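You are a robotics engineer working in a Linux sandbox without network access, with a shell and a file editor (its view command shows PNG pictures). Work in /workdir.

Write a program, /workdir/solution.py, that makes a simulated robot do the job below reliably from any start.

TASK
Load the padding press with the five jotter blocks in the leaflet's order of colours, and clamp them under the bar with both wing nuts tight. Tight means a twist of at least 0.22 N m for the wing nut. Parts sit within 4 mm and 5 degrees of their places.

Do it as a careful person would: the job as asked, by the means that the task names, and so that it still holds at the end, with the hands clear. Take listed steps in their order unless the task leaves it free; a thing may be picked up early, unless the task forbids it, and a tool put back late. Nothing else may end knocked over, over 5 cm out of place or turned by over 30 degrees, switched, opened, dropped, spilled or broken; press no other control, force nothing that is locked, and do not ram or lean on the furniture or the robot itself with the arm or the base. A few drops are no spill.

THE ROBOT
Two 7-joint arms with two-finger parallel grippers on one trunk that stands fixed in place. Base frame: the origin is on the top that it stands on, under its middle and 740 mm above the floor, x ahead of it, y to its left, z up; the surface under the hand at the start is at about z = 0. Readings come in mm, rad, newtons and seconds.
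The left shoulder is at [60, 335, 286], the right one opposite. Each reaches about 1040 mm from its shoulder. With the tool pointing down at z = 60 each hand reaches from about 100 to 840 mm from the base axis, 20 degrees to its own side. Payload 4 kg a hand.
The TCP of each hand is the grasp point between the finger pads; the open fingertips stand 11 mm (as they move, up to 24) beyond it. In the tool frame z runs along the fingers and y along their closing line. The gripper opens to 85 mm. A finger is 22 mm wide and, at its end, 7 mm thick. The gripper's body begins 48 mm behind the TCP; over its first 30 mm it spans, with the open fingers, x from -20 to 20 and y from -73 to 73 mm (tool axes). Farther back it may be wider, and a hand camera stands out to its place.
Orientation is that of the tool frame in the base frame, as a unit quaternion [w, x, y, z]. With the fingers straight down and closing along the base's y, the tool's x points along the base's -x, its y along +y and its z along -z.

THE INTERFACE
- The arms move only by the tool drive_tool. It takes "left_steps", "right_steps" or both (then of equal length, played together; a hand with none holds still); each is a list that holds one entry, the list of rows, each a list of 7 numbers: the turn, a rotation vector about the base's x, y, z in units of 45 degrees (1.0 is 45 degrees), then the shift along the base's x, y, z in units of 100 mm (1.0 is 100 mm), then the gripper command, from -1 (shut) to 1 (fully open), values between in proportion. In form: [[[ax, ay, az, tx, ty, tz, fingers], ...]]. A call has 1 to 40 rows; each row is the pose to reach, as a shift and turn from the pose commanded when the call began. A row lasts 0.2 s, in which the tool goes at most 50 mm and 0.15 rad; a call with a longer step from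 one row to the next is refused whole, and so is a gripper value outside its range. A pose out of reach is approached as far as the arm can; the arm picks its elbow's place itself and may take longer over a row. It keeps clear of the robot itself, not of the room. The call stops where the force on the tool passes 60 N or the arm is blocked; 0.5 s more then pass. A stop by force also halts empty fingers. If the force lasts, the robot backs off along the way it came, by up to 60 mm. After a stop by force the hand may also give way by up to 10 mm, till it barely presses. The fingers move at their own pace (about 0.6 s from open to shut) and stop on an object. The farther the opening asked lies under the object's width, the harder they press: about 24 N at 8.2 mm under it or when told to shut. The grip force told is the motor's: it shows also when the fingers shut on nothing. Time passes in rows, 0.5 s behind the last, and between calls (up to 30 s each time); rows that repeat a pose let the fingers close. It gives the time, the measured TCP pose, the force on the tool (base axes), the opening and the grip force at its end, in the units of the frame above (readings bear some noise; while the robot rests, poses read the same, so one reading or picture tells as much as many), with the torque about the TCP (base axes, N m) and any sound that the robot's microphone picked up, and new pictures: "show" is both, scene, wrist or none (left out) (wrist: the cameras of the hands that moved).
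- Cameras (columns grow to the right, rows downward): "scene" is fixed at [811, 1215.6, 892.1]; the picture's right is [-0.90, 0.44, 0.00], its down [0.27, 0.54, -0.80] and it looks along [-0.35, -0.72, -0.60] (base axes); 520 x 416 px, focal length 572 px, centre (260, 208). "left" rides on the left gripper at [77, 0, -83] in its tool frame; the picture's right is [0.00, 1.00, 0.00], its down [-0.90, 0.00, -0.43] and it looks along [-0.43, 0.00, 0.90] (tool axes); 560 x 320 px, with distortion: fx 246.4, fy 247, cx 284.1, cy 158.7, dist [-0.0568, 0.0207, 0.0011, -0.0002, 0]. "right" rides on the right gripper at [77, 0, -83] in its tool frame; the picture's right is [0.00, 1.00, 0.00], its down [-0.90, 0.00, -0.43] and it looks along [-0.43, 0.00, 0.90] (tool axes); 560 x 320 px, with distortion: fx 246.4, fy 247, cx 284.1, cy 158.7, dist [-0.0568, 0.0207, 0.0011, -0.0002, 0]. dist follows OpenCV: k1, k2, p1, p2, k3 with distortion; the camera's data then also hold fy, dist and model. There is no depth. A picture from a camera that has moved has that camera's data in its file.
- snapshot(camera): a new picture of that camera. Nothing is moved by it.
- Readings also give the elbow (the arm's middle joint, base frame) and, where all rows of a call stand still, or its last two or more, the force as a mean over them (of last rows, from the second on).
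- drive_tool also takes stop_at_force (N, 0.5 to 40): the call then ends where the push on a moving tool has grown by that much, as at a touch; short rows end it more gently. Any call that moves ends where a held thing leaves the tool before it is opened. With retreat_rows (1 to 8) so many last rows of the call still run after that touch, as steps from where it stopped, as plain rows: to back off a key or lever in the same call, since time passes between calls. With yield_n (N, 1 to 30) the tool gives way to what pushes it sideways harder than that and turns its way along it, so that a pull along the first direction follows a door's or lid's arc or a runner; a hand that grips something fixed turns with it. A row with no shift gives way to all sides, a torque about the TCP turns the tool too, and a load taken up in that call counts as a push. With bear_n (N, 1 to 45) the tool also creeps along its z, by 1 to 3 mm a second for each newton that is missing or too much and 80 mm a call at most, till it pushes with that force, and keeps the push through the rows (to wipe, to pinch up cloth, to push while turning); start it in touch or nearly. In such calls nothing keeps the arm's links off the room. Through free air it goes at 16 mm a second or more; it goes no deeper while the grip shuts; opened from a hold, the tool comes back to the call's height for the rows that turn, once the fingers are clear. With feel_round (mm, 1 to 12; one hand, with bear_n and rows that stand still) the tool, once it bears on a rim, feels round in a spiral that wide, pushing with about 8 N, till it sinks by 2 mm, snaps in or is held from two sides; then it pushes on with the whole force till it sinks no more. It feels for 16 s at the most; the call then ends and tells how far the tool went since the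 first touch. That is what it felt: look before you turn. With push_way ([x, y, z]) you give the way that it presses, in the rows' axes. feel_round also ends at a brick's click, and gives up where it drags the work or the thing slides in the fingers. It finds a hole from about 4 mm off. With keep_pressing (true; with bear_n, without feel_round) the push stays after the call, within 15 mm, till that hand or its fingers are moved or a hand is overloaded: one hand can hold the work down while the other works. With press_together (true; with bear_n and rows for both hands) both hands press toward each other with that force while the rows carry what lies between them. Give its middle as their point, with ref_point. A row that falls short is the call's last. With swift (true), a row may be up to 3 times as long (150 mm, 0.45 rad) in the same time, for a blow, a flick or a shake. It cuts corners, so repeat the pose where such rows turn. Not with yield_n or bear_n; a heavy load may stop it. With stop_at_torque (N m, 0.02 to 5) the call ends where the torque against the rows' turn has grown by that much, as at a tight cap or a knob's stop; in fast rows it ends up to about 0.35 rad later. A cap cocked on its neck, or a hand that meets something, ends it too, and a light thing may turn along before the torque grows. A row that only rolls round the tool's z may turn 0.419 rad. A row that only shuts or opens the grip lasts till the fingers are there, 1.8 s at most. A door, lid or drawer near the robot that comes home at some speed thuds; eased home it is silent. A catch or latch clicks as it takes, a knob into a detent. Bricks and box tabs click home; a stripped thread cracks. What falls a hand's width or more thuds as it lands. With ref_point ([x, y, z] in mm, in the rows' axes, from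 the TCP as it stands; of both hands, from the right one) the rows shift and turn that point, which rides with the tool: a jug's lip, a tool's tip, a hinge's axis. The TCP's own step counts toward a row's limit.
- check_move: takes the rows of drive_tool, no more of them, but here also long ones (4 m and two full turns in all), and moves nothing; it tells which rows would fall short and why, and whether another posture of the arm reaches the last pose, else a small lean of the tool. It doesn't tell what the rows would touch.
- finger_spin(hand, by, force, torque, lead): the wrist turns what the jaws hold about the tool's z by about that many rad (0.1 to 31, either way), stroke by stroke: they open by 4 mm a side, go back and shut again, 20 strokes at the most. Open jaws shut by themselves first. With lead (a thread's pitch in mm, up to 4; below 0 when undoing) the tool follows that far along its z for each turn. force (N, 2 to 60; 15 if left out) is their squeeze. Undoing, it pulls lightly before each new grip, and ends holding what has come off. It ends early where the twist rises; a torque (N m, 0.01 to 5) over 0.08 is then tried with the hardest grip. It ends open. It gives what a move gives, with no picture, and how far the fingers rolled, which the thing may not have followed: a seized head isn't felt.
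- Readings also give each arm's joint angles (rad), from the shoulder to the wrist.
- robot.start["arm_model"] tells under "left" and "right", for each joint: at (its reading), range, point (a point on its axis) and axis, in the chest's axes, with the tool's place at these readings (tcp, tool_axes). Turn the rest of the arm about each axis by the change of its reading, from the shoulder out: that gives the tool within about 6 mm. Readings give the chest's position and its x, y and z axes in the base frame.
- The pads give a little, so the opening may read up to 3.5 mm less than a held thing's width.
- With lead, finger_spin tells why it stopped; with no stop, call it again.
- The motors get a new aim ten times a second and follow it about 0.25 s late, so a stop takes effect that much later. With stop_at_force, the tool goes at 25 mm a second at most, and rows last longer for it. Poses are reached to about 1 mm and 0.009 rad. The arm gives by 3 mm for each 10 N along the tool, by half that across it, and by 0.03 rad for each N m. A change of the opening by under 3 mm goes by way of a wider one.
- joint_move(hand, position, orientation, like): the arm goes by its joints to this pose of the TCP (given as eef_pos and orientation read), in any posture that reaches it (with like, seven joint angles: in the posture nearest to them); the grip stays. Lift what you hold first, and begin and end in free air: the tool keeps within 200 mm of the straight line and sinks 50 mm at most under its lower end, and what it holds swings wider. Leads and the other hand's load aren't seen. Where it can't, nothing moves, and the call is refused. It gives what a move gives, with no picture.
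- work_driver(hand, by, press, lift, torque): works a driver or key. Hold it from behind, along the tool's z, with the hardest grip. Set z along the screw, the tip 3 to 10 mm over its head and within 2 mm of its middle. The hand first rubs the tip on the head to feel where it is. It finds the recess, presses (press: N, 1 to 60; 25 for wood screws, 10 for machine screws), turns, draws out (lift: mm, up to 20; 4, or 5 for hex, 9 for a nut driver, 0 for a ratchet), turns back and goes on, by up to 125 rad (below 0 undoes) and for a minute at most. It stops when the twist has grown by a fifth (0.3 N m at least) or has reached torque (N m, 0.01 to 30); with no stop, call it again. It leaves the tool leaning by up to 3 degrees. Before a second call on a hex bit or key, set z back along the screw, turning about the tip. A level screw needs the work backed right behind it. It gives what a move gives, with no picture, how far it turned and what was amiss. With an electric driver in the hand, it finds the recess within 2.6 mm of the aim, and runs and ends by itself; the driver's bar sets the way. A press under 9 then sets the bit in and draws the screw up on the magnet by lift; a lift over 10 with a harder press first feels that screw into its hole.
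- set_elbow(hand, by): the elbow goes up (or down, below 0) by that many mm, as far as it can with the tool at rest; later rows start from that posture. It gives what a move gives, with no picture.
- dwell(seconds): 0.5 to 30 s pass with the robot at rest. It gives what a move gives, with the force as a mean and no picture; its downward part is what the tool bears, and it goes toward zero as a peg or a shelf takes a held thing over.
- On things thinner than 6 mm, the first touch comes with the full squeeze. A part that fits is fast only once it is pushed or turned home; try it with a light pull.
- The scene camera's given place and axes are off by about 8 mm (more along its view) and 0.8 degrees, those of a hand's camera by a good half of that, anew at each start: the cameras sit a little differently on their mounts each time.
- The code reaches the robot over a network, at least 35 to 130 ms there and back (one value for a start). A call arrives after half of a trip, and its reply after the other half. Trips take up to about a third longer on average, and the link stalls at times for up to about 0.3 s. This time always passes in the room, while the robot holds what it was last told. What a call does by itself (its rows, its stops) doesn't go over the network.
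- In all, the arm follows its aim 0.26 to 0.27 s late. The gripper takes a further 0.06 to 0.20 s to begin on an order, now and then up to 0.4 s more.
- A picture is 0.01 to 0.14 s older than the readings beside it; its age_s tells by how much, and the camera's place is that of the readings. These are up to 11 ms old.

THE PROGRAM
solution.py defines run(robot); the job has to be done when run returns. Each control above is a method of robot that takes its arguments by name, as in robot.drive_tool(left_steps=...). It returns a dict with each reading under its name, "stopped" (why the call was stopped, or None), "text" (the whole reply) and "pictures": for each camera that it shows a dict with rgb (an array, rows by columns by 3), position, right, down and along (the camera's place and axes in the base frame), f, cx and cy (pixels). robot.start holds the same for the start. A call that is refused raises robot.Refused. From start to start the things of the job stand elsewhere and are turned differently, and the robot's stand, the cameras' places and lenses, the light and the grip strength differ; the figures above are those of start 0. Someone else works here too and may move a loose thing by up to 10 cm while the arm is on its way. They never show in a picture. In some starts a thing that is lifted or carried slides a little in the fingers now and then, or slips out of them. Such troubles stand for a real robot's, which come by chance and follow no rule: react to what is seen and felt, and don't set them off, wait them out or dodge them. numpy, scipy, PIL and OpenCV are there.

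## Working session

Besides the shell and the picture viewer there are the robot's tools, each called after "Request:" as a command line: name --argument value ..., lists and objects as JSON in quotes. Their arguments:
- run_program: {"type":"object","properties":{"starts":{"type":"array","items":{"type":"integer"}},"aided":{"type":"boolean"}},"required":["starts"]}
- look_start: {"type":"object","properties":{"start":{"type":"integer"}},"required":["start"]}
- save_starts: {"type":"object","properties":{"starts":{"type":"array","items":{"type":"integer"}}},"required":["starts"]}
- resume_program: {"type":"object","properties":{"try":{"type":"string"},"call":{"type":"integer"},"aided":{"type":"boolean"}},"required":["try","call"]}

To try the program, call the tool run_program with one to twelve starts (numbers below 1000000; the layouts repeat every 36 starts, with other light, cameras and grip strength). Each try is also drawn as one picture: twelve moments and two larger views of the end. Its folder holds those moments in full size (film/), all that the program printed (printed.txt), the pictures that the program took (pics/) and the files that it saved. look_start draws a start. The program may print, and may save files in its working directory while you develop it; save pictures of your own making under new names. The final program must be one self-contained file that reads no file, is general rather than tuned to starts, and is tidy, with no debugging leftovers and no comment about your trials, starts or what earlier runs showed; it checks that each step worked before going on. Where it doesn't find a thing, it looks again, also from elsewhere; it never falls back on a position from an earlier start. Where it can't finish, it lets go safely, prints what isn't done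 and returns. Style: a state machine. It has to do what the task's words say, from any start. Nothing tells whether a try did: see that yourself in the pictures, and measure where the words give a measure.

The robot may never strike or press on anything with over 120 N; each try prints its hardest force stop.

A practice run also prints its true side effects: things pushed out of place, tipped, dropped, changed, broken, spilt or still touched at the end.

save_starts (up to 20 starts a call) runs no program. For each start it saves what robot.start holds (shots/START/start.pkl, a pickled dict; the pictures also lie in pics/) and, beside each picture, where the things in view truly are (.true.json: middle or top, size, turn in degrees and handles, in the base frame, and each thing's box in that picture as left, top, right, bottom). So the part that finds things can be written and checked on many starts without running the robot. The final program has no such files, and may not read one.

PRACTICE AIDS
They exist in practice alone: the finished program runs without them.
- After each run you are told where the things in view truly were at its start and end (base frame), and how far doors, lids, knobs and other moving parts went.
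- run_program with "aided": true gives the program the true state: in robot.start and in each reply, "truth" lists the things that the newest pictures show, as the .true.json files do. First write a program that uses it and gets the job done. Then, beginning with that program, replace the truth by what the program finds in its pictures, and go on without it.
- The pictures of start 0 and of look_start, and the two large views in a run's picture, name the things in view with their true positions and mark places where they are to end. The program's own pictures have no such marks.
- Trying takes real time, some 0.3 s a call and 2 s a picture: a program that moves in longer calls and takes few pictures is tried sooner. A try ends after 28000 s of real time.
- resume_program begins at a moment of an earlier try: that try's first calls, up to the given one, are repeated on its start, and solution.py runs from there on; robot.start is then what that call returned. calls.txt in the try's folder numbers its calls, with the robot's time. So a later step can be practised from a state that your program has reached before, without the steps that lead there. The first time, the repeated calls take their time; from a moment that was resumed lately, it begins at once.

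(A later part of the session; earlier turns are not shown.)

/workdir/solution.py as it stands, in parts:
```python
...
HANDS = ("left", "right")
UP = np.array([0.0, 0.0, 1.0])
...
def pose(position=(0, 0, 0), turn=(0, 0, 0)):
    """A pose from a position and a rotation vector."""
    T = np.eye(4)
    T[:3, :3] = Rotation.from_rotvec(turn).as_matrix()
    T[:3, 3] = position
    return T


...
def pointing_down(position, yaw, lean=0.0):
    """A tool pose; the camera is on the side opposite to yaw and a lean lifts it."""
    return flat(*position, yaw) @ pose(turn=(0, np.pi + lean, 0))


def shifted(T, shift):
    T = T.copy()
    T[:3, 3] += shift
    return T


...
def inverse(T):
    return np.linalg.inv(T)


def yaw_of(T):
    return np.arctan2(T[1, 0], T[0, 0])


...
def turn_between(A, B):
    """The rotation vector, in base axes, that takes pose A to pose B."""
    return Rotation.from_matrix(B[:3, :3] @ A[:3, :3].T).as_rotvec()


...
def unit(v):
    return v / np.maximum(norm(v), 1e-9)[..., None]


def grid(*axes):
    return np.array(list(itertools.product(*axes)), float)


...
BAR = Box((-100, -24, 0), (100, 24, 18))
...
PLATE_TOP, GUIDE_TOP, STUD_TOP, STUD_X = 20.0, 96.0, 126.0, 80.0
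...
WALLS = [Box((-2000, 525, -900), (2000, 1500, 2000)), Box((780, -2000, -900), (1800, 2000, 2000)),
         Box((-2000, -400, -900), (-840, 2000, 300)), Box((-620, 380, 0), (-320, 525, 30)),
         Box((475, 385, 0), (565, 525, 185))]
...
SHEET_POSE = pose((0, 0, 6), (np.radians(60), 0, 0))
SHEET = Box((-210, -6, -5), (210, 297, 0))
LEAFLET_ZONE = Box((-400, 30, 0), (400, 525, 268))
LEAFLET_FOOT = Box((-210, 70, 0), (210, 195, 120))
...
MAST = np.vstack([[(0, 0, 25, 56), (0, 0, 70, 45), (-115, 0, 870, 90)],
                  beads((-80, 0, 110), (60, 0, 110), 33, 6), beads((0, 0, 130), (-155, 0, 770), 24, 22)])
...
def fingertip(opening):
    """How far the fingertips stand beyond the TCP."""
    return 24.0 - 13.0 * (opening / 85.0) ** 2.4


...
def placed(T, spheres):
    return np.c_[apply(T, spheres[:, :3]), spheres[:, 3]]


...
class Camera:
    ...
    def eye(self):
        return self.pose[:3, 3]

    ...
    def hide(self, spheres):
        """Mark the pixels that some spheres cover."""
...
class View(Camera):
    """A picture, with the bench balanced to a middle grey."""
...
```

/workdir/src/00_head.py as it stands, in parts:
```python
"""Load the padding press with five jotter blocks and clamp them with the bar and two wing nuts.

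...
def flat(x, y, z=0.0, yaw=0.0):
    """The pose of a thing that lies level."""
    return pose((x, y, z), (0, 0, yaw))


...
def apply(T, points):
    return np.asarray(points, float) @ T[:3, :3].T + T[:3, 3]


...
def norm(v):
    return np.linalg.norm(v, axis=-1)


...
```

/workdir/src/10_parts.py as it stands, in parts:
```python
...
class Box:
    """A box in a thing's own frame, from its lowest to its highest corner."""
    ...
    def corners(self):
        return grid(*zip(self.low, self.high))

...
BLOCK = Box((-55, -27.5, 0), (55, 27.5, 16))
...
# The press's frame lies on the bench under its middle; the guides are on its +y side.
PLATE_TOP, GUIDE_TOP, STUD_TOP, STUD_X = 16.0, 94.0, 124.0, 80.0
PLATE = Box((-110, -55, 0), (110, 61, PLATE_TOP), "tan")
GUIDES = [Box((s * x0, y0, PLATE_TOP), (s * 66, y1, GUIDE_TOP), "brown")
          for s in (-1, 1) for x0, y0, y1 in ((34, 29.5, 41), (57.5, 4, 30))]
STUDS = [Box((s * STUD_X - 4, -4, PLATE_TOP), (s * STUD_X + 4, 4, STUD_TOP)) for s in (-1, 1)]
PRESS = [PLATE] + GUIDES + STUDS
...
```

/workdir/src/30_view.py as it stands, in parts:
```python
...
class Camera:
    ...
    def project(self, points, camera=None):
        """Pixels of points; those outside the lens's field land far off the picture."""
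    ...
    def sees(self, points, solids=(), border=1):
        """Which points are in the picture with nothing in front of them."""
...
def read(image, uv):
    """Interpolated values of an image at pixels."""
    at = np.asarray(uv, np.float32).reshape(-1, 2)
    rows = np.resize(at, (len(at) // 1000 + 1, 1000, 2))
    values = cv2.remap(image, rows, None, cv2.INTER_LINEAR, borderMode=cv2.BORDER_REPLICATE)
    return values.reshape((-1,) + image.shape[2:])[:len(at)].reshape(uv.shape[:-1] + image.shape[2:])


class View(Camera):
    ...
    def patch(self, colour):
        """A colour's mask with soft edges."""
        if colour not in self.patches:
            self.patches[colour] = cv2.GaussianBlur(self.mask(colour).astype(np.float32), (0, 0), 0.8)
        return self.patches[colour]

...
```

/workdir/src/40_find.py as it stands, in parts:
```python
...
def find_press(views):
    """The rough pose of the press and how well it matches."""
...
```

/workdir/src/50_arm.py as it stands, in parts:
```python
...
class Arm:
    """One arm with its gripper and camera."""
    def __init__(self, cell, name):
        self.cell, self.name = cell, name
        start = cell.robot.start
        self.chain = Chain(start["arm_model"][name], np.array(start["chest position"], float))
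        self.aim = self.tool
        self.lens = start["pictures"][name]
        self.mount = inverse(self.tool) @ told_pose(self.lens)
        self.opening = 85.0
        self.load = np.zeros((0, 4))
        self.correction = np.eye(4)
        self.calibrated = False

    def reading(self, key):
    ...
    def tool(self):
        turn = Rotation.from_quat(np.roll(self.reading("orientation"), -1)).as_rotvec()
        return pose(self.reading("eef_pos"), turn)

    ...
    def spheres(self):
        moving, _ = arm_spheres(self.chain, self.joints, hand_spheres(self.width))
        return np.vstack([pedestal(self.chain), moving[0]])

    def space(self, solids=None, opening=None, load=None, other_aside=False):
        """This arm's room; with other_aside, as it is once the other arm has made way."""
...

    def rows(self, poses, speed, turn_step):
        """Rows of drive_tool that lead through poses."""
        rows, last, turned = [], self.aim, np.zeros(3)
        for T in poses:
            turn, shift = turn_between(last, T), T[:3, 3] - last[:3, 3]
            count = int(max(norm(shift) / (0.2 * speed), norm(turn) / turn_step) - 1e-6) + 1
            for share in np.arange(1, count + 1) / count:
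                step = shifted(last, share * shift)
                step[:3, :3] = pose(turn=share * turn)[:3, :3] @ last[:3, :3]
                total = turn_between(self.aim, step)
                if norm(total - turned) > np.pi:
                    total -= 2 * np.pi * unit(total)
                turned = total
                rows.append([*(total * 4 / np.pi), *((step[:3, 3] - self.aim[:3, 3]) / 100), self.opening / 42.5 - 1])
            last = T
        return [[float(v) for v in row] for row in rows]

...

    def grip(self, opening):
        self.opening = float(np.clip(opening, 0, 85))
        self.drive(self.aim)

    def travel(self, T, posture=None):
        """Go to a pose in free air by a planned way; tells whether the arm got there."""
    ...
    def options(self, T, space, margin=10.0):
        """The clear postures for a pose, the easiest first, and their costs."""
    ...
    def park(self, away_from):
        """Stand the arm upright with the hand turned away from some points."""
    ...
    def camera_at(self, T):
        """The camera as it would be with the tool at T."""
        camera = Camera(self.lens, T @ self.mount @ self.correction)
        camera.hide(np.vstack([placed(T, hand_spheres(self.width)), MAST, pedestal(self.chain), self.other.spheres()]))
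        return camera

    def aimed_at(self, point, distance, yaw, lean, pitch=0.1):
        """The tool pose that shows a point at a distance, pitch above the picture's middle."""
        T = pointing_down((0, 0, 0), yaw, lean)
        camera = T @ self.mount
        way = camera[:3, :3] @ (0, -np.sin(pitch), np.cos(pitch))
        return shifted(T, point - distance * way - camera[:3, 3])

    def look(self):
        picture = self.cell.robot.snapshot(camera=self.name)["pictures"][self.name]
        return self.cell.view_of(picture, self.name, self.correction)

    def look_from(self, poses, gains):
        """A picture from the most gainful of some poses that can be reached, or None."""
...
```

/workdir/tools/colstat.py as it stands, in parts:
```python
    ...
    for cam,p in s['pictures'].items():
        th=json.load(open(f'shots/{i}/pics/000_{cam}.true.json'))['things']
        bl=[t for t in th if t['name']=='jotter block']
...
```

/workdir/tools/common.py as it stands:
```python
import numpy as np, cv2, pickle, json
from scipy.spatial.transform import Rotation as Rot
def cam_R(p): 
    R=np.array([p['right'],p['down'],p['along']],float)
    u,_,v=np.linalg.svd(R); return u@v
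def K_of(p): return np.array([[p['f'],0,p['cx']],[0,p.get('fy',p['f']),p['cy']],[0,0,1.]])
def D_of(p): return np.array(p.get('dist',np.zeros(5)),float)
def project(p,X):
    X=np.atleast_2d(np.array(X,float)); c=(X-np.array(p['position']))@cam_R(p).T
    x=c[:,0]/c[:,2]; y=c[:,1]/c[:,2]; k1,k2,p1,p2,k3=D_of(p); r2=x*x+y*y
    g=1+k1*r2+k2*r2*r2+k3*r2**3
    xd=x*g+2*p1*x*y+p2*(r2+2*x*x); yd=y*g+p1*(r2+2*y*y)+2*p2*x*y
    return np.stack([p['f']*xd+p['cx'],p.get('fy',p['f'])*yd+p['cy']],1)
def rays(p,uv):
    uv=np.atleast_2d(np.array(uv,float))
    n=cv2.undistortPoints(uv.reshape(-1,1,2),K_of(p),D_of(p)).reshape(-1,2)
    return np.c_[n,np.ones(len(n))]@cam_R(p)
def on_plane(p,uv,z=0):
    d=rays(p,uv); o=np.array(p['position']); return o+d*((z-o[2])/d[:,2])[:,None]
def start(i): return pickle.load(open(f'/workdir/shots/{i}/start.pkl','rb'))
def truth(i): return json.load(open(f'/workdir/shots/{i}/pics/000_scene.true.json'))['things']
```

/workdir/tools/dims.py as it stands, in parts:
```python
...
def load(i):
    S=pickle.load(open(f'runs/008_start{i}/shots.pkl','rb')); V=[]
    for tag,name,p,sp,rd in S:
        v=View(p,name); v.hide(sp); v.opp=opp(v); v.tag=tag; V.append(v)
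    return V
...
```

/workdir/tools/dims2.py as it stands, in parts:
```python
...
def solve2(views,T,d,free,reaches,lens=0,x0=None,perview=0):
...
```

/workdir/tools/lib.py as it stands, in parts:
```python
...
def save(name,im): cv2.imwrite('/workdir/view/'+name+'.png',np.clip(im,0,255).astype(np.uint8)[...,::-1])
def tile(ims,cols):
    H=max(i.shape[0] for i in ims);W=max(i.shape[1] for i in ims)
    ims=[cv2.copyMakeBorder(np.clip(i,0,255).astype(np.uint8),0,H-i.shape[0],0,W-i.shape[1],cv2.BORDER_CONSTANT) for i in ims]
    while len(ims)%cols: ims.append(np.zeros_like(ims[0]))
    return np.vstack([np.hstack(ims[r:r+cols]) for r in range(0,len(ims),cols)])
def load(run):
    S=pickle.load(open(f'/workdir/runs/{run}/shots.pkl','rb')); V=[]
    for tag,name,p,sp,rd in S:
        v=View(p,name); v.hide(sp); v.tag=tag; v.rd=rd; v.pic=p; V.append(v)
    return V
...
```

View /workdir/view/a.png

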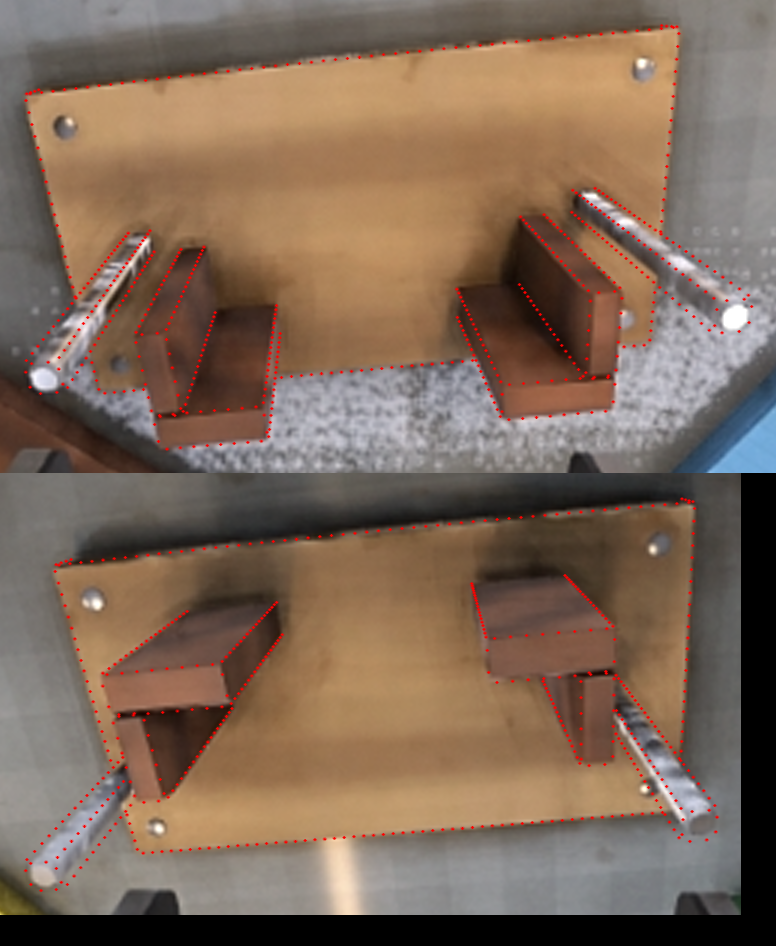

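```bash
cd /workdir; cat > tools/t.py <<'E'
from lib import *
import dims2
NAMES=("blue","green","yellow","orange","pink")
def things(i):
    out={}
    for cam in ('scene','left','right'):
        for t in json.load(open(f'shots/{i}/pics/000_{cam}.true.json'))['things']: out[tuple(t['centre'])]=t
    return list(out.values())
allz=[];DD=[]
for i in (0,3,4,11,25,35):
    V=load(f'008_start{i}')
    for h in HANDS:
        P=[v for v in V if v.tag=='press' and v.name==h]; T0,sc=find_press(P)
        T,C,share,n=fit(P,PRESS,T0,(20,20,0,0,0,.15),mount_spread=(4,4,7,.01,.01,.01))
        S=[v for v in V if v.tag=='survey' and v.name==h]
        for v in S: v.pose=v.told@C
        out=[]
        for t in things(i):
            if t['name']!='jotter block': continue
            B=flat(*t['centre'][:2],0,np.radians(t['yaw']))
            W=[v for v in P+S if v.sees(apply(B,BLOCK.corners()),[(T,b) for b in PRESS],4).all()]
            if len(W)<2: continue
            col=max(NAMES,key=lambda c:sum(read(v.patch(c),v.project(apply(B,[(0,0,16)])))[0] for v in W))
            B2,_,sh,n=fit(W,[Box(BLOCK.low,BLOCK.high,col)],B,(5,5,5,0,0,.1),reaches=(5,3,2,2))
            out.append(np.r_[B2[:3,3]-B[:3,3]].round(1)); allz.append(B2[2,3])
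        print(i,h,*out)
        for v in P: v.told=v.pose; v.opp=v.tones
        (T2,d),x,r=dims2.solve2(P,T,dims2.D0,[k for k in dims2.D0 if k not in('pz','stx')],(3,2,2)); DD.append(list(d.values()))
print(np.median(allz),np.std(allz))
for k,m,s in zip(dims2.D0,np.median(DD,0),np.std(DD,0)): print(k,'%.2f±%.2f'%(m,s),end='  ')
E
python3 tools/t.py
```

```text
0 left [ 0.3  0.9 -0.1] [-0.   0.9 -0.3]
0 right [ 3.4  0.  -0.6]
3 left [ 0.6  1.1 -0.1] [ 0.8 -0.1 -0.4]
3 right [ 2.1 -2.4  0.1] [-0.1 -1.4  0.5]
4 left [-0.1  1.   1.5] [0.7 0.5 0.1]
4 right [-0.2 -0.  -0.2] [0.  0.2 1.4]
11 left [ 0.8  0.2 -0.1] [ 0.5  0.1 -0.4] [ 1.  -0.1 -0.7] [ 0.9 -0.6 -0.4]
11 right [-2.8  2.6  1.5] [-1.3  1.6  1.3]
25 left [ 0.5 -0.4 -0.8] [-0.3 -0.7 -0.3]
25 right [ 0.6 -3.7 -0.1]
35 left [0.5 0.  0.4] [-0.  -0.2 -0.2] [ 0.9 -0.3  1.6] [ 0.7 -0.7  1. ]
35 right [ 2.1 -0.2 -0.8] [ 1.4 -1.  -0.7]
-0.12456521386181134 0.7549390138392756
px 109.97±0.28  py0 54.93±0.28  py1 59.89±0.29  pz 16.00±0.00  bx0 34.05±0.11  bx1 65.80±0.10  by0 28.59±0.49  by1 40.29±0.12  gz 93.84±0.46  sx0 56.65±0.30  sx1 65.75±0.14  sy0 3.98±0.13  sy1 30.37±0.14  sz 94.16±0.52  stx 80.00±0.00  str 3.85±0.16  stz 122.39±0.74  
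```

```bash
cd /workdir; python3 - <<'E'
p='/workdir/src/10_parts.py'; s=open(p).read()
s=s.replace('16.0, 94.0, 124.0, 80.0','16.0, 94.0, 122.5, 80.0').replace('(110, 61, PLATE_TOP)','(110, 60, PLATE_TOP)').replace('((34, 29.5, 41), (57.5, 4, 30))','((34, 28.5, 40.4), (56.5, 4, 30))')
open(p,'w').write(s)
E
cat >> tools/lib.py <<'E'
def things(i):
    out={}
    for cam in ('scene','left','right'):
        for t in json.load(open(f'/workdir/shots/{i%36}/pics/000_{cam}.true.json'))['things']: out[tuple(t['centre'])]=t
    return list(out.values())
E
cat > tools/t.py <<'E'
from lib import *
ims=[]
for i in (0,3,4,11,25,35):
    V=load(f'008_start{i}')
    for t in things(i):
        if 'nut' not in t['name']: continue
        c=np.array(t['centre']); W=sorted([v for v in V if v.name!='scene' and v.sees(c[None],(),25)[0]],key=lambda v:norm(v.eye-c))
        for v in W[:3]:
            u=v.project(c); im=cv2.resize(cv2.getRectSubPix(v.rgb,(60,60),tuple(u.astype(float))),None,fx=3,fy=3,interpolation=cv2.INTER_CUBIC)
            im=np.clip(im,0,255).astype(np.uint8); cv2.putText(im,'%d %d'%(i,norm(v.eye-c)),(2,12),0,.45,(255,255,0)); ims.append(im)
save('a',tile(ims,7)); print([t for t in things(0) if 'nut' in t['name']])
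E
python3 tools/t.py; head -c 1500 runs/008_start25/printed.txt; head -12 runs/008_start25/calls.txt | cut -c1-250
```

```text
[{'name': 'wing nut', 'centre': [241.0, -149.0, 11.0], 'size': [41.0, 18.0, 22.0], 'yaw': -87.0, 'tilt': 0, 'foot_top_z': [0.0, 22.0], 'box': [95, -5, 132, 6]}]
press 1.1969493063743428
[291.  57.] -171.40563307303768
right jm 13.8s dq [-0.68 -0.9   0.15  0.77 -0.13  0.12 -3.48] off 0.01 
right jm 3.0s dq [ 0.9   0.13 -0.76 -0.2  -0.16 -0.02 -0.24] off 0.21 stopped (right hand): the arm was blocked; the commanded pose is now the measured one
right jm 1.8s dq [ 0.31  0.05  0.16  0.01  0.03 -0.04 -0.11] off 0.53 stopped (right hand): the arm was blocked (forearm on something outside); the commanded pose is now the measured one
right jm 4.7s dq [ 0.12  0.03 -0.28 -0.   -0.   -0.05 -0.1 ] off 0.45 stopped (right hand): the arm was blocked; the commanded pose is now the measured one
park False
left jm 3.0s dq [-0.29  0.13 -0.65  0.1  -0.05 -0.29  0.04] off 0.03 
left jm 2.6s dq [-0.37  0.14 -0.7   0.11 -0.07 -0.3   0.06] off 0.02 
leaflet 0.5730158239038948 [ 439.1  -173.46] None
left jm 12.5s dq [-0.54  0.41  0.01  0.26 -0.26 -0.25 -3.59] off 0.01 
left jm 5.6s dq [ 0.02 -0.    0.02  0.   -0.01 -0.   -1.55] off 0.02 
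left jm 14.6s dq [-0.03  0.   -0.04  0.    0.01 -0.    4.69] off 0.02 
left jm 4.7s dq [-0.15 -0.13 -0.    0.21 -0.2  -0.23 -1.27] off 0.02 
left jm 3.5s dq [-0.25  0.31 -0.   -0.67 -0.01  0.48  0.57] off 0.02 
left jm 2.5s dq [-0.25  0.31 -0.02 -0.67  0.    0.48  0.56] off 0.04 
cover 0.3017241379310345
left jm 7.6s dq [ 1.09 -0.65  0.02  1.04  0.17 -0.74 -1.84] off 0.02 
cover 0.5323275862068966
left jm 4.8s dq [ 0.53 -0.34  0.66  0.14  0.15  0.4   0.6 ] off 0.05 
left jm 2.9s dq [-0.07 -0.1  -0.8  -0.   -0.17  0.13  0.7 ]1 1.1 s drive_tool
2 2.1 s drive_tool
3 15.9 s joint_move
4 18.9 s joint_move
5 20.7 s joint_move
6 25.4 s joint_move
7 28.4 s joint_move
8 31.0 s joint_move
9 31.1 s snapshot
10 43.5 s joint_move
11 43.6 s snapshot
12 49.1 s joint_move
```

View /workdir/view/a.png

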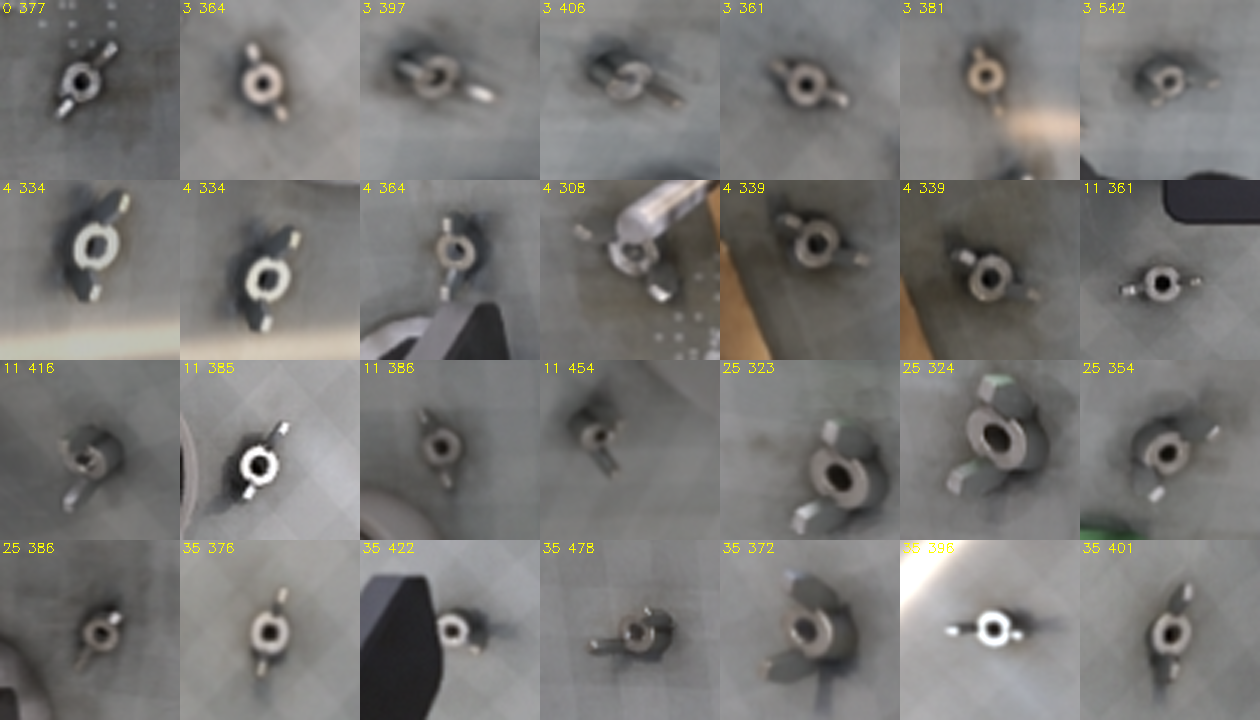

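```bash
cd /workdir; python3 - <<'E'
p='/workdir/src/50_arm.py'; s=open(p).read()
s=s.replace('''        self.calibrated = False
''','''        self.press = None
        self.held = None
''')
old=s[s.index('    def rows(self'):s.index('    def grip(self')]
new='''    def rows(self, legs):
        """Rows of drive_tool for straight legs, each a pose to reach and a speed."""
        rows, last, turned = [], self.aim, np.zeros(3)
        for T, speed in legs:
            turn, shift = turn_between(last, T), T[:3, 3] - last[:3, 3]
            count = int(max(norm(shift) / (0.2 * speed), norm(turn) / 0.12) - 1e-6) + 1
            for share in np.arange(1, count + 1) / count:
                step = shifted(last, share * shift)
                step[:3, :3] = pose(turn=share * turn)[:3, :3] @ last[:3, :3]
                total = turn_between(self.aim, step)
                if norm(total - turned) > np.pi:
                    total -= 2 * np.pi * unit(total)
                turned = total
                rows.append([*(total * 4 / np.pi), *((step[:3, 3] - self.aim[:3, 3]) / 100), self.opening / 42.5 - 1])
            last = T
        return [[float(v) for v in row] for row in rows]

    def drive(self, *legs, **options):
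        """Go along straight legs; tells whether the move ran to its end."""
        reply = self.cell.call("drive_tool", **{f"{self.name}_steps": [self.rows(legs)]}, **options)
        end = legs[-1][0]
        arrived = not reply["stopped"] and norm(self.tool[:3, 3] - end[:3, 3]) < 4
        self.aim = end if arrived and "bear_n" not in options else self.tool
        return arrived

'''
s=s.replace(old,new).replace('self.drive(self.aim)','self.drive((self.aim, 100))')
open(p,'w').write(s)
E
cat > tools/build.sh <<'E'
#!/bin/bash
# usage: build.sh [experiment file]
cd /workdir; cat src/*.py $1 > solution.py; python3 -m py_compile solution.py && wc -l solution.py
E
chmod +x tools/build.sh
cat > exp/base.py <<'E'

import time, pickle, json, os
np.set_printoptions(suppress=True,precision=2,linewidth=170)
LOG=open('log.txt','w')
def note(*a): print(*a,file=LOG,flush=True)
def rel(A,B):
    D=inverse(A)@B; return '[%.1f %.1f %.1f | %.1f %.1f %.1f]'%(*D[:3,3],*np.degrees(turn_between(np.eye(4),D)))
class Cell:
    def __init__(self, robot):
        self.robot=robot; self.readings=robot.start; self.rng=np.random.default_rng(0)
        self.arms=[Arm(self,h) for h in HANDS]; self.press=None; self.leaflet=None; self.shots=[]; self.tag='start'; self.n=0; self.extra=[]
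    def call(self,name,**kw):
        old=self.readings
        try: r=getattr(self.robot,name)(**kw)
        except self.robot.Refused as e:
            note('REFUSED',name,e); raise
        self.readings=r; self.n+=1
        h=kw.get('hand') or ('left' if 'left_steps' in kw else 'right')
        note('  #%d %.1f'%(self.n,r['time']),name,h,np.array(r[h+'_eef_pos']),'F',np.array(r[h+'_ft_force']),'M',np.array(r[h+'_moment']),'w',r[h+'_grip_width'],r[h+'_grip_force'],r['stopped'] or '',' '.join(l for l in r['text'].split('\n') if not l.startswith(('left_','right_','time','chest','stopped')))[:400])
        return r
    def solids(self):
        s=[(np.eye(4),Box((-2000,-2000,-100),(2000,2000,25)))]
        if self.press is not None: s+=[(self.press,b) for b in PRESS+WALLS]
        if self.leaflet is not None: s+=[(self.leaflet@SHEET_POSE,SHEET),(self.leaflet,LEAFLET_FOOT)]
        elif self.press is not None: s+=[(self.press,LEAFLET_ZONE)]
        return s+self.extra
    def view_of(self,picture,name,correction=np.eye(4)):
        v=View(picture,name,correction); sp=np.vstack([MAST]+[a.spheres() for a in self.arms]); v.hide(sp)
        if self.tag!='start': self.n+=1
        note('  #%d picture %d'%(self.n,len(self.shots)),self.tag)
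        self.shots.append((self.tag,name,picture,sp,dict({k:x for k,x in self.readings.items() if k not in('pictures','text','arm_model')},correction=correction))); return v
    def save(self,name):
        st=dict(press=self.press,leaflet=self.leaflet,extra=[(T,b.low,b.high) for T,b in self.extra],n=self.n,arms=[{k:v for k,v in a.__dict__.items() if k not in('cell','chain')} for a in self.arms],start=self.start0)
        pickle.dump(st,open(name+'.pkl','wb')); pickle.dump(self.shots,open('shots.pkl','wb')); note('SAVED',name,self.n)
def resume(robot,f):
    st=pickle.load(open(f,'rb')); now=robot.start
    class R: start=st['start']
    c=Cell(R); c.robot=robot; c.readings=now; c.press=st['press']; c.leaflet=st['leaflet']; c.n=st['n']; c.extra=[(T,Box(l,h)) for T,l,h in st['extra']]; c.start0=st['start']; c.tag='x'
    for a,d in zip(c.arms,st['arms']): a.__dict__.update(d)
    return c
def calibrate(c,a):
    V=[]; c.tag='press'
    for yaw in (0,90,180,270):
        poses=[a.aimed_at(apply(c.press,(0,10,50)),d,yaw_of(c.press)+np.radians(yaw+y),l) for y in (0,-20,20,-40,40) for d in (230,280) for l in (0,.2)]
        pts=apply(c.press,np.vstack([b.corners() for b in PRESS]))
        v=a.look_from(poses,[a.camera_at(T).sees(pts).mean()-.002*k for k,T in enumerate(poses)])
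        if v is not None: V.append(v)
    a.press,a.correction,sh,n=fit(V,PRESS,c.press,(20,20,0,0,0,.15),mount_spread=(4,4,7,.01,.01,.01)); c.press=a.press
    note('calib',a.name,rel(np.eye(4),a.press),rel(np.eye(4),a.correction),sh,n)
HALF=flat(0,0,0,np.pi)
def grasp(width,lean,off): return pointing_down((-off,0,2+fingertip(width)*np.cos(lean)+11*abs(np.sin(lean))),0,lean)
def cover(box):
    return np.c_[grid(np.arange(box.low[0]+10,box.high[0],18),(-box.half[1]+11,0,box.half[1]-11),[box.middle[2]]),np.full(3*len(np.arange(box.low[0]+10,box.high[0],18)),14)]
def choose(c,a,P,S,G,w):
    sp=a.space(c.solids()[1:],w+12); best=None
    def bestof(T):
        o=[(a.options(T@f@G,sp,-2),f) for f in (np.eye(4),HALF)]; o=[(cost[0],f) for (Q,cost),f in o if len(Q)]
        return min(o,key=lambda t:t[0])[1] if o else None
    return bestof(P),bestof(S)
def pick(c,a,box,P,G):
    w=2*box.half[1]; c.tag='pick'
    a.grip(w+14)
    note('travel',a.travel(shifted(P@G,110*UP)))
    P2,_,sh,n=fit([a.look()],[box],P,(15,15,0,0,0,.2)); note('hover',rel(P,P2),sh,n)
    a.drive((shifted(P2@G,35*UP),150))
    P3,_,sh,n=fit([a.look()],[box],P2,(5,5,2,0,0,.1),reaches=(8,5,3,2,2)); note('low',rel(P2,P3),sh,n); P3[2,3]=0
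    a.drive((shifted(P3@G,4*UP),100),(P3@G,10),stop_at_force=5)
    H=inverse(a.tool)@P3
    a.grip(0); a.drive((shifted(a.aim,110*UP),120)); a.load=placed(H,cover(box))
    return H
def in_hand(c,a,box,H,v):
    T,_,sh,n=fit([v],[box],a.tool@H,(6,.7,3,.01,.1,.01),reaches=(14,10,7,5,3,2,2)); note('in hand',rel(a.tool@H,T),sh,n)
    return inverse(a.tool)@T
E
cat > exp/e3.py <<'E'
def place(c,a,box,H,S,entry,stack):
    c.tag='place'; w=2*box.half[1]
    def at(z,dx=0): return a.press@S@flat(dx,0,z-S[2,3])@inverse(H)
    note('travel',a.travel(at(150)))
    v=a.look(); H=in_hand(c,a,box,H,v)
    Pn,_,sh,n=fit([v],PRESS,a.press,(1,1,0,0,0,.005),[(a.tool@H,box)]+stack,reaches=(3,2,2)); note('press local',rel(a.press,Pn),sh,n)
    a.drive((at(entry+6),80))
    v=a.look(); H=in_hand(c,a,box,H,v)
    Pn,_,sh,n=fit([v],PRESS,a.press,(1,1,0,0,0,.005),[(a.tool@H,box)]+stack,reaches=(3,2,2)); note('press local',rel(a.press,Pn),sh,n)
    z=S[2,3]
    for dx in (0,0,.8,-.8,1.6,-1.6):
        a.drive((at(entry+3,dx),30)); note('before',rel(a.press,a.tool@H))
        legs=[(at(entry-3,dx),4)]+([(at(z+4,dx),100)] if z+4<entry-3 else [])+[(at(z-3,dx),4)]
        a.drive(*legs,stop_at_force=3); note('after',rel(a.press,a.tool@H))
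        if (a.tool@H)[2,3]<z+2.5: break
    else:
        a.look(); return False
    a.look()
    a.grip(w+9); a.load=np.zeros((0,4)); a.drive((shifted(a.aim,UP*(200-a.aim[2,3])),100))
    c.tag='check'; v=a.look()
    T,_,sh,n=fit([v],[box],a.press@S,(3,3,2,0,0,.05),[(a.press,b) for b in PRESS],reaches=(5,3,2,2)); note('RESULT',rel(a.press,T),sh,n)
    return True
def run(robot):
    c=Cell(robot); c.start0=robot.start
    views=[c.view_of(p,n) for n,p in robot.start['pictures'].items()]; c.tag='x'
    c.press=flat(300,195,0,np.radians(-135))
    L,R=c.arms
    L.park([c.press[:3,3],R.chain.shoulder]); calibrate(c,R); R.park([c.press[:3,3],L.chain.shoulder]); calibrate(c,L); c.save('calib')
    truth=[('blue',513,239,-83,L),('green',67,194,-44,R),('yellow',376,432,81,L),('orange',615,385,140,L),('pink',528,535,12,L),('brown',267,BARY,BARYAW,L)]
    last=L
    try:
      for k,(col,x,y,yaw,a) in enumerate(truth):
        note('=====',col)
        if a is not last: last.park([c.press[:3,3],a.chain.shoulder]); last=a
        src=BLOCK if k<5 else BAR; box=Box(src.low,src.high,col); w=2*box.half[1]
        G=grasp(w,*((.26,8) if k<2 else (0,0))); S=flat(0,-0.7 if k<5 else 0,16+16*k); P=flat(x,y,0,np.radians(yaw))
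        f1,f2=choose(c,a,P,a.press@S,G,w)
        if f1 is None or f2 is None: note('no grasp',f1,f2); break
        H=pick(c,a,box,P@f1,G); c.save('held%d'%k); pickle.dump(H,open('H%d.pkl'%k,'wb'))
        if not place(c,a,box,H,S@f2,GUIDE_TOP if k<5 else STUD_TOP,[(a.press,Box((-55,-28,16),(55,28,16.1+16*k)))]): break
        c.save('placed%d'%k)
    finally: c.save('end')
E
python3 - <<'E'
import sys; sys.path.insert(0,'/workdir/tools')
from lib import *
for t in things(0): print(t['name'],t['centre'],t['yaw'])
E
```

```text
jotter block [513.0, 239.0, 8.0] -83.0
jotter block [67.0, 194.0, 8.0] -44.0
jotter block [376.0, 432.0, 8.0] 81.0
jotter block [615.0, 385.0, 8.0] 140.0
jotter block [528.0, 535.0, 8.0] 12.0
pressing bar [267.0, 22.0, 9.0] -178.0
wing nut [241.0, -149.0, 11.0] -87.0
leaflet [589.0, 5.0, 133.0] -145.0
```

```bash
cd /workdir; sed -i 's/BARYAW/-178/; s/BARY/22/' exp/e3.py; cat exp/base.py exp/e3.py > /tmp/x.py; tools/build.sh /tmp/x.py
```

```text
933 solution.py
```

Request:
run_program --starts '[0]'

```text
start 0: the program ran to its end; ended at 83 s after 24 calls; force stops 0; side effects: none; picture: runs/009_start0/film.png
truly, at the start (base frame, mm): jotter block middle [513.0, 239.0, 8.0], turned -83.0 degrees; jotter block middle [67.0, 194.0, 8.0], turned -44.0 degrees; jotter block middle [376.0, 432.0, 8.0], turned 81.0 degrees; jotter block middle [615.0, 385.0, 8.0], turned 140.0 degrees; jotter block middle [528.0, 535.0, 8.0], turned 12.0 degrees; pressing bar middle [267.0, 22.0, 9.0], turned -178.0 degrees; wing nut middle [241.0, -149.0, 11.0], turned -87.0 degrees; leaflet middle [589.0, 5.0, 133.0], turned -145.0 degrees
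truly, at the end (base frame, mm): jotter block middle [513.0, 239.0, 8.0], turned -83.0 degrees; jotter block middle [67.0, 194.0, 8.0], turned -44.0 degrees; jotter block middle [376.0, 432.0, 8.0], turned 81.0 degrees; jotter block middle [615.0, 385.0, 8.0], turned 140.0 degrees; jotter block middle [528.0, 535.0, 8.0], turned 12.0 degrees; pressing bar middle [267.0, 22.0, 9.0], turned -178.0 degrees; wing nut middle [241.0, -149.0, 11.0], turned -87.0 degrees; wing nut middle [12.0, -134.0, 11.0], turned -121.0 degrees; leaflet middle [589.0, 5.0, 133.0], turned -145.0 degrees
```

```bash
cd /workdir; cut -c1-260 runs/009_start0/log.txt | tail -14
```

```text
  #16 61.9 joint_move left [296.3 199.8 230.1] F [ 0.8 -0.2 -0.2] M [0.02 0.01 0.  ] w 85.3 0.1  
  #17 picture 5 press
  #18 66.0 joint_move left [283.  246.9 233.6] F [ 0.  -1.   0.8] M [ 0.03 -0.01  0.02] w 85.3 0.0  
  #19 68.7 joint_move left [291.6 249.1 312.7] F [-0.2  0.8  0. ] M [-0.01  0.01  0.  ] w 85.3 0.0  
  #20 73.3 joint_move left [302.7 261.4 333.3] F [ 0.   0.5 -0.5] M [ 0.02 -0.02  0.01] w 85.3 0.1  
  #21 77.9 joint_move left [324.9 258.3 308.3] F [-0.1 -0.2 -0.1] M [ 0.   -0.03  0.01] w 85.3 0.0  
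  #22 80.3 joint_move left [305.3 221.3 285.9] F [ 0.  -0.3  0.9] M [ 0.01 -0.02 -0.04] w 85.3 0.1  
  #23 82.7 joint_move left [296.8 201.9 230.6] F [ 0.8 -0.2  0.1] M [ 0.03  0.   -0.02] w 85.3 0.0  
  #24 picture 6 press
calib left [300.5 194.9 0.0 | -0.0 -0.0 -135.0] [-0.4 -1.4 7.6 | 0.2 0.3 -0.0] 0.8312236286919831 591
SAVED calib 24
===== blue
no grasp None None
SAVED end 24
```

```bash
cd /workdir; sed -i 's/^    L,R=c.arms/    L,R=c.arms; c.leaflet=flat(589,5,0,np.radians(-145))@flat(0,-92)/' exp/e3.py; cat exp/base.py exp/e3.py > /tmp/x.py; tools/build.sh /tmp/x.py
```

```text
933 solution.py
```

Request:
run_program --starts '[0]'

```text
start 0: the program ran to its end; ended at 297 s after 137 calls; force stops 1, the hardest at 60 N; side effects: none; picture: runs/010_start0/film.png
truly, at the start (base frame, mm): jotter block middle [513.0, 239.0, 8.0], turned -83.0 degrees; jotter block middle [67.0, 194.0, 8.0], turned -44.0 degrees; jotter block middle [376.0, 432.0, 8.0], turned 81.0 degrees; jotter block middle [615.0, 385.0, 8.0], turned 140.0 degrees; jotter block middle [528.0, 535.0, 8.0], turned 12.0 degrees; pressing bar middle [267.0, 22.0, 9.0], turned -178.0 degrees; wing nut middle [241.0, -149.0, 11.0], turned -87.0 degrees; leaflet middle [589.0, 5.0, 133.0], turned -145.0 degrees
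truly, at the end (base frame, mm): jotter block middle [301.0, 194.0, 26.0], turned -135.0 degrees; jotter block middle [0.0, 233.0, 8.0], turned -50.0 degrees; jotter block middle [300.0, 196.0, 42.0], turned 45.0 degrees; jotter block middle [301.0, 196.0, 58.0], turned 45.0 degrees; jotter block middle [301.0, 195.0, 74.0], turned 45.0 degrees; pressing bar middle [301.0, 195.0, 103.0], turned -135.0 degrees; wing nut middle [241.0, -149.0, 11.0], turned -87.0 degrees; wing nut middle [12.0, -134.0, 11.0], turned -121.0 degrees; leaflet middle [589.0, 5.0, 133.0], turned -145.0 degrees; glue bottle middle [237.0, -477.0, 88.0], turned -135.0 degrees
```

```bash
cd /workdir; grep -v 'joint_move\|picture' runs/010_start0/log.txt | cut -c1-230 | head -70
```

```text
calib right [302.5 195.0 0.0 | -0.0 -0.0 -135.7] [0.7 4.0 -9.9 | -0.4 -0.2 0.4] 0.8163804491413474 1236
calib left [300.3 195.0 0.0 | -0.0 -0.0 -135.1] [-0.1 -2.6 7.4 | 0.1 0.2 0.2] 0.8551572787125091 1169
SAVED calib 20
===== blue
  #21 96.3 drive_tool left [310.1 188.1 183.1] F [-0.2  0.  -0.6] M [0.02 0.   0.01] w 68.9 0.1  left joints allow a turn about the tool's z of: [2.793, -3.491]
travel True
hover [0.3 -0.3 0.0 | 0.0 0.0 -0.5] 1.0 80
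  #24 102.4 drive_tool left [513.7 232.7  57.8] F [0.1 0.2 0.3] M [0.   0.02 0.01] w 68.9 0.1  left joints allow a turn about the tool's z of: [2.618, -5.411]
low [0.2 -0.0 -0.4 | 0.0 0.0 -0.0] 1.0 80
  #26 104.8 drive_tool left [514.7 231.7  23.3] F [0.1 0.8 0.2] M [ 0.01  0.01 -0.01] w 68.9 0.1  left joints allow a turn about the tool's z of: [2.618, -5.411]
  #27 106.5 drive_tool left [514.8 231.7  23.7] F [0.4 0.  0.8] M [-0.01  0.02 -0.03] w 55.3 23.8  left joints allow a turn about the tool's z of: [2.618, -5.411]
  #28 108.1 drive_tool left [514.1 232.1 134.1] F [ 0.1 -0.4  0.2] M [ 0.01 -0.02 -0.04] w 55.3 23.4  left joints allow a turn about the tool's z of: [2.618, -5.411]
SAVED held0 28
travel True
in hand [-0.4 0.1 -1.0 | 0.0 -0.1 0.1] 0.9130434782608695 42
press local [0.2 0.1 0.0 | 0.0 0.0 -0.1] 0.9425287356321839 82
  #32 117.8 drive_tool left [294.8 189.  124.1] F [0.  0.5 0.1] M [ 0.   -0.02 -0.02] w 55.3 23.8  left joints allow a turn about the tool's z of: [2.793, -6.283]
in hand [0.4 -0.0 0.0 | 0.0 -0.1 -0.0] 0.9555555555555556 43
press local [0.2 0.3 0.0 | 0.0 0.0 -0.2] 0.9661016949152542 114
  #34 118.7 drive_tool left [295.5 188.7 121.3] F [ 0.2 -0.1 -0.2] M [ 0.    0.01 -0.01] w 55.3 24.0  left joints allow a turn about the tool's z of: [2.793, -6.283]
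before [-0.0 0.7 97.0 | 0.1 -0.5 179.8]
  #35 124.7 drive_tool left [295.3 189.7  42. ] F [ 0.3 -0.2  0.7] M [0.05 0.   0.01] w 55.3 23.4 stopped in row 17 (left hand): the force on the tool changed by as much as was asked; the commanded pose now lies on the row's line,
after [-0.6 -0.2 17.7 | 0.3 -0.4 179.8]
  #37 125.8 drive_tool left [295.1 188.8  41.8] F [ 0.   1.  -0.8] M [0.   0.   0.02] w 64.4 0.1  left joints allow a turn about the tool's z of: [2.443, -6.283]
  #38 128.0 drive_tool left [295.8 187.8 200.6] F [ 0.3  0.4 -0.2] M [ 0.   -0.03 -0.02] w 64.4 0.1  left joints allow a turn about the tool's z of: [0.873, -5.411]
RESULT [-0.1 -0.0 17.2 | 0.0 0.0 179.7] 1.0 75
SAVED placed0 39
===== green
  #42 143.0 drive_tool right [ 359.7 -329.4  435.6] F [-0.1 -0.1 -0.8] M [ 0.03 -0.01  0.  ] w 69.2 0.0  right joints allow a turn about the tool's z of: [4.887, -1.047]
travel True
hover [1.1 1.1 0.0 | 0.0 0.0 -0.9] 1.0 80
  #47 152.9 drive_tool right [ 63.5 200.1  58.9] F [ 0.4 -0.5  1.5] M [-0.03  0.02  0.  ] w 69.2 0.1  right joints allow a turn about the tool's z of: [2.967, -3.142]
low [-1.2 -1.4 0.6 | 0.0 0.0 1.3] 0.25 20
  #49 155.2 drive_tool right [ 62.3 199.6  31.9] F [ 0.5 -0.3  1.6] M [-0.06  0.04  0.02] w 69.2 0.3 stopped in row 4 (right hand): the force on the tool changed by as much as was asked; the commanded pose now lies on the row's li
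  #50 156.4 drive_tool right [ 61.4 200.7  38.4] F [0.2 0.5 1.4] M [-0.01  0.   -0.02] w 0.1 0.0 stopped in row 1 (right hand): the force on the tool passed its limit at 60 N (the readings are from after the stop); the commanded p
  #51 158.0 drive_tool right [ 61.1 201.7 149. ] F [-0.3  0.3 -0.4] M [-0.03  0.03 -0.01] w 0.1 0.0  right joints allow a turn about the tool's z of: [0.524, -2.967] stops so far: 1, the hardest at 60 N
SAVED held1 51
travel True
in hand [0.2 0.4 2.8 | -0.1 1.5 -0.0] 0.45652173913043476 21
press local [0.2 -0.8 0.0 | 0.0 0.0 0.1] 0.9196428571428571 103
  #55 167.5 drive_tool right [308.6 200.5 129.8] F [-0.2 -0.8  0. ] M [0.04 0.01 0.  ] w 0.1 0.2  right joints allow a turn about the tool's z of: [3.316, -4.189] stops so far: 1, the hardest at 60 N
in hand [-2.1 -1.1 1.1 | 0.1 -0.4 0.2] 0.7105263157894737 27
press local [0.4 -0.3 0.0 | 0.0 0.0 -0.0] 0.968 121
  #57 168.5 drive_tool right [307.  197.5 126.1] F [-0.7  0.   0.4] M [ 0.03  0.   -0.03] w 0.1 0.1  right joints allow a turn about the tool's z of: [3.316, -4.189] stops so far: 1, the hardest at 60 N
before [0.6 -0.5 98.3 | -0.1 0.3 0.1]
  #58 174.8 drive_tool right [307.3 198.   59.9] F [-0.5  0.4  1. ] M [-0.02  0.   -0.02] w 0.1 0.1 stopped in row 20 (right hand): the force on the tool changed by as much as was asked; the commanded pose now lies on the row's li
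after [0.1 -0.7 32.1 | -0.0 0.1 0.1]
  #60 176.3 drive_tool right [307.5 197.8  59.9] F [-0.7  0.   0.1] M [ 0.01 -0.01  0.  ] w 63.8 0.0  right joints allow a turn about the tool's z of: [3.491, -4.363] stops so far: 1, the hardest at 60 N
  #61 178.5 drive_tool right [307.7 197.4 199.6] F [-0.2 -0.3  0.1] M [ 0.03 -0.02  0.  ] w 63.8 0.0  right joints allow a turn about the tool's z of: [3.316, -4.189] stops so far: 1, the hardest at 60 N
RESULT [-0.5 1.7 30.1 | 0.0 0.0 -0.0] 0.6 42
SAVED placed1 62
===== yellow
  #64 187.6 drive_tool left [  7.8 624.9 436. ] F [-0.1 -0.2  0.2] M [-0.02 -0.01  0.01] w 69.3 0.0  left joints allow a turn about the tool's z of: [4.887, -1.047] stops so far: 1, the hardest at 60 N
travel True
hover [-0.9 -0.2 0.0 | 0.0 0.0 0.2] 0.9545454545454546 84
  #67 192.9 drive_tool left [375.6 432.7  57.4] F [-0.1  0.1  0.3] M [-0.01 -0.02  0.  ] w 69.3 0.0  left joints allow a turn about the tool's z of: [5.411, -3.142] stops so far: 1, the hardest at 60 N
low [0.2 0.0 -0.7 | 0.0 0.0 -0.1] 1.0 88
  #69 195.3 drive_tool left [375.1 432.3  21.1] F [-0.1  0.2  0. ] M [-0.04 -0.02  0.02] w 69.3 0.0  left joints allow a turn about the tool's z of: [5.411, -3.142] stops so far: 1, the hardest at 60 N
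  #70 196.8 drive_tool left [375.4 432.5  21.5] F [0.  0.1 0.3] M [ 0.01  0.03 -0.02] w 54.9 23.9  left joints allow a turn about the tool's z of: [5.411, -3.142] stops so far: 1, the hardest at 60 N
  #71 198.4 drive_tool left [376.3 432.4 132.5] F [ 0.6 -0.4 -0.8] M [ 0.02 -0.01  0.01] w 54.9 23.5  left joints allow a turn about the tool's z of: [5.585, -3.316] stops so far: 1, the hardest at 60 N
SAVED held2 71
travel True
in hand [1.5 -1.0 -1.7 | 0.1 -0.2 -0.1] 1.0 64
press local [0.0 -0.0 0.0 | 0.0 0.0 0.0] 0.7886178861788617 97
  #75 205.2 drive_tool left [301.5 196.2 122.6] F [ 0.3  0.3 -1.9] M [ 0.    0.   -0.03] w 54.9 24.0  left joints allow a turn about the tool's z of: [5.934, -3.491] stops so far: 1, the hardest at 60 N
in hand [0.2 -0.3 0.4 | 0.0 0.1 -0.1] 1.0 72
press local [0.2 0.0 0.0 | 0.0 0.0 -0.0] 0.7426470588235294 101
  #77 206.2 drive_tool left [301.  196.1 119.2] F [ 0.5  0.2 -0.5] M [ 0.   -0.02  0.04] w 54.9 24.2  left joints allow a turn about the tool's z of: [5.934, -3.491] stops so far: 1, the hardest at 60 N
before [-0.2 -0.9 96.8 | -0.1 0.2 0.1]
  #78 211.7 drive_tool left [300.5 196.2  67.1] F [-0.4 -0.5  0.6] M [ 0.03  0.03 -0.04] w 54.9 24.0  left joints allow a turn about the tool's z of: [5.76, -3.142] stops so far: 1, the hardest at 60 N
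```

```bash
cd /workdir; sed -i 's/ \(left\|right\) joints allow.*//; s/; the commanded pose.*//' runs/010_start0/log.txt; grep 'RESULT\|before\|after\|in hand' runs/010_start0/log.txt | tail -20 | head -14; grep -A40 '== brown' runs/010_start0/log.txt | grep -v 'joint_move' | cut -c1-200
cat > tools/t.py <<'E'
from lib import *
V=load('010_start0'); print(len(V))
save('a',tile([V[k].pic['rgb'] for k in (9,11,12,13,-5,-4,-3,-2)],2))
E
python3 tools/t.py
```

```text
in hand [1.5 -1.0 -1.7 | 0.1 -0.2 -0.1] 1.0 64
in hand [0.2 -0.3 0.4 | 0.0 0.1 -0.1] 1.0 72
before [-0.2 -0.9 96.8 | -0.1 0.2 0.1]
after [0.0 -1.3 44.7 | -0.1 0.2 0.1]
RESULT [-3.1 0.1 47.2 | 0.0 0.0 -0.2] 0.5714285714285714 44
in hand [0.2 -1.2 -1.1 | 0.1 -0.0 -0.0] 1.0 63
in hand [0.2 -0.1 0.2 | 0.0 0.1 -0.1] 0.9861111111111112 71
before [-0.6 -1.6 97.2 | 0.1 0.2 0.1]
after [-0.3 -1.1 61.0 | 0.1 0.2 0.1]
RESULT [-2.6 -3.0 63.8 | 0.0 0.0 -0.4] 0.41025641025641024 32
in hand [-0.7 -0.5 -0.9 | -0.1 0.2 -0.0] 1.0 56
in hand [-0.0 -0.1 0.2 | -0.1 -0.1 0.0] 1.0 59
before [-0.5 -1.5 96.5 | -0.5 -0.1 0.2]
after [-0.6 -1.0 77.5 | 0.0 -0.1 0.1]
===== brown
  #119 271.1 drive_tool left [298.9 194.5 199.4] F [-0.1  0.3 -0.5] M [-0.01  0.   -0.03] w 61.9 0.1 
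travel True
  #121 picture 41 pick
hover [-0.4 -0.3 0.0 | 0.0 0.0 -0.5] 1.0 112
  #122 274.5 drive_tool left [267.8  22.8  58. ] F [-0.6  0.9  0.7] M [-0.02 -0.03  0.03] w 61.9 0.1 
  #123 picture 42 pick
low [1.4 -0.1 -1.1 | 0.0 0.0 -0.0] 1.0 108
  #124 276.8 drive_tool left [266.5  23.4  23.7] F [-0.9 -0.5  0.5] M [-0.02  0.    0.02] w 61.9 0.1 
  #125 278.6 drive_tool left [266.4  23.4  23.8] F [ 0.1 -0.1  0.1] M [ 0.02  0.   -0.02] w 48.0 23.8 
  #126 280.1 drive_tool left [266.   23.1 134. ] F [ 0.4 -0.8 -1.7] M [-0.01 -0.01  0.01] w 48.0 23.5 
SAVED held5 126
travel True
  #129 picture 43 place
in hand [-0.1 -1.3 -1.5 | 0.2 0.0 -0.1] 1.0 49
press local [0.0 -0.0 0.0 | 0.0 0.0 -0.0] 0.0 0
  #130 288.3 drive_tool left [300.7 195.3 153.8] F [-0.1 -0.9 -1.2] M [-0.03  0.03  0.  ] w 48.0 23.9 
  #131 picture 44 place
in hand [-0.0 -0.2 -0.3 | 0.0 0.0 -0.0] 1.0 49
press local [0.1 0.0 0.0 | 0.0 0.0 -0.0] 1.0 10
  #132 289.3 drive_tool left [301.4 195.  150.7] F [-0.1  0.5 -0.6] M [ 0.   -0.01  0.01] w 48.0 23.7 
before [-0.5 0.3 125.2 | 0.1 0.3 -0.1]
  #133 294.1 drive_tool left [301.3 195.2 119.1] F [ 0.7 -0.4 -0.8] M [-0.01  0.01  0.  ] w 48.0 24.2 
after [-0.5 0.1 93.6 | 0.1 0.3 -0.1]
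  #134 picture 45 place
  #135 295.2 drive_tool left [301.7 194.9 119.1] F [ 0.5 -0.3  0.4] M [0.02 0.01 0.  ] w 57.5 0.0 
  #136 296.8 drive_tool left [302.3 193.5 199.9] F [-0.3 -1.1 -1.2] M [ 0.    0.01 -0.03] w 57.5 0.2 
  #137 picture 46 check
RESULT [0.6 -0.8 92.1 | 0.0 0.0 0.2] 0.9464285714285714 106
SAVED placed5 137
SAVED end 137
47
```

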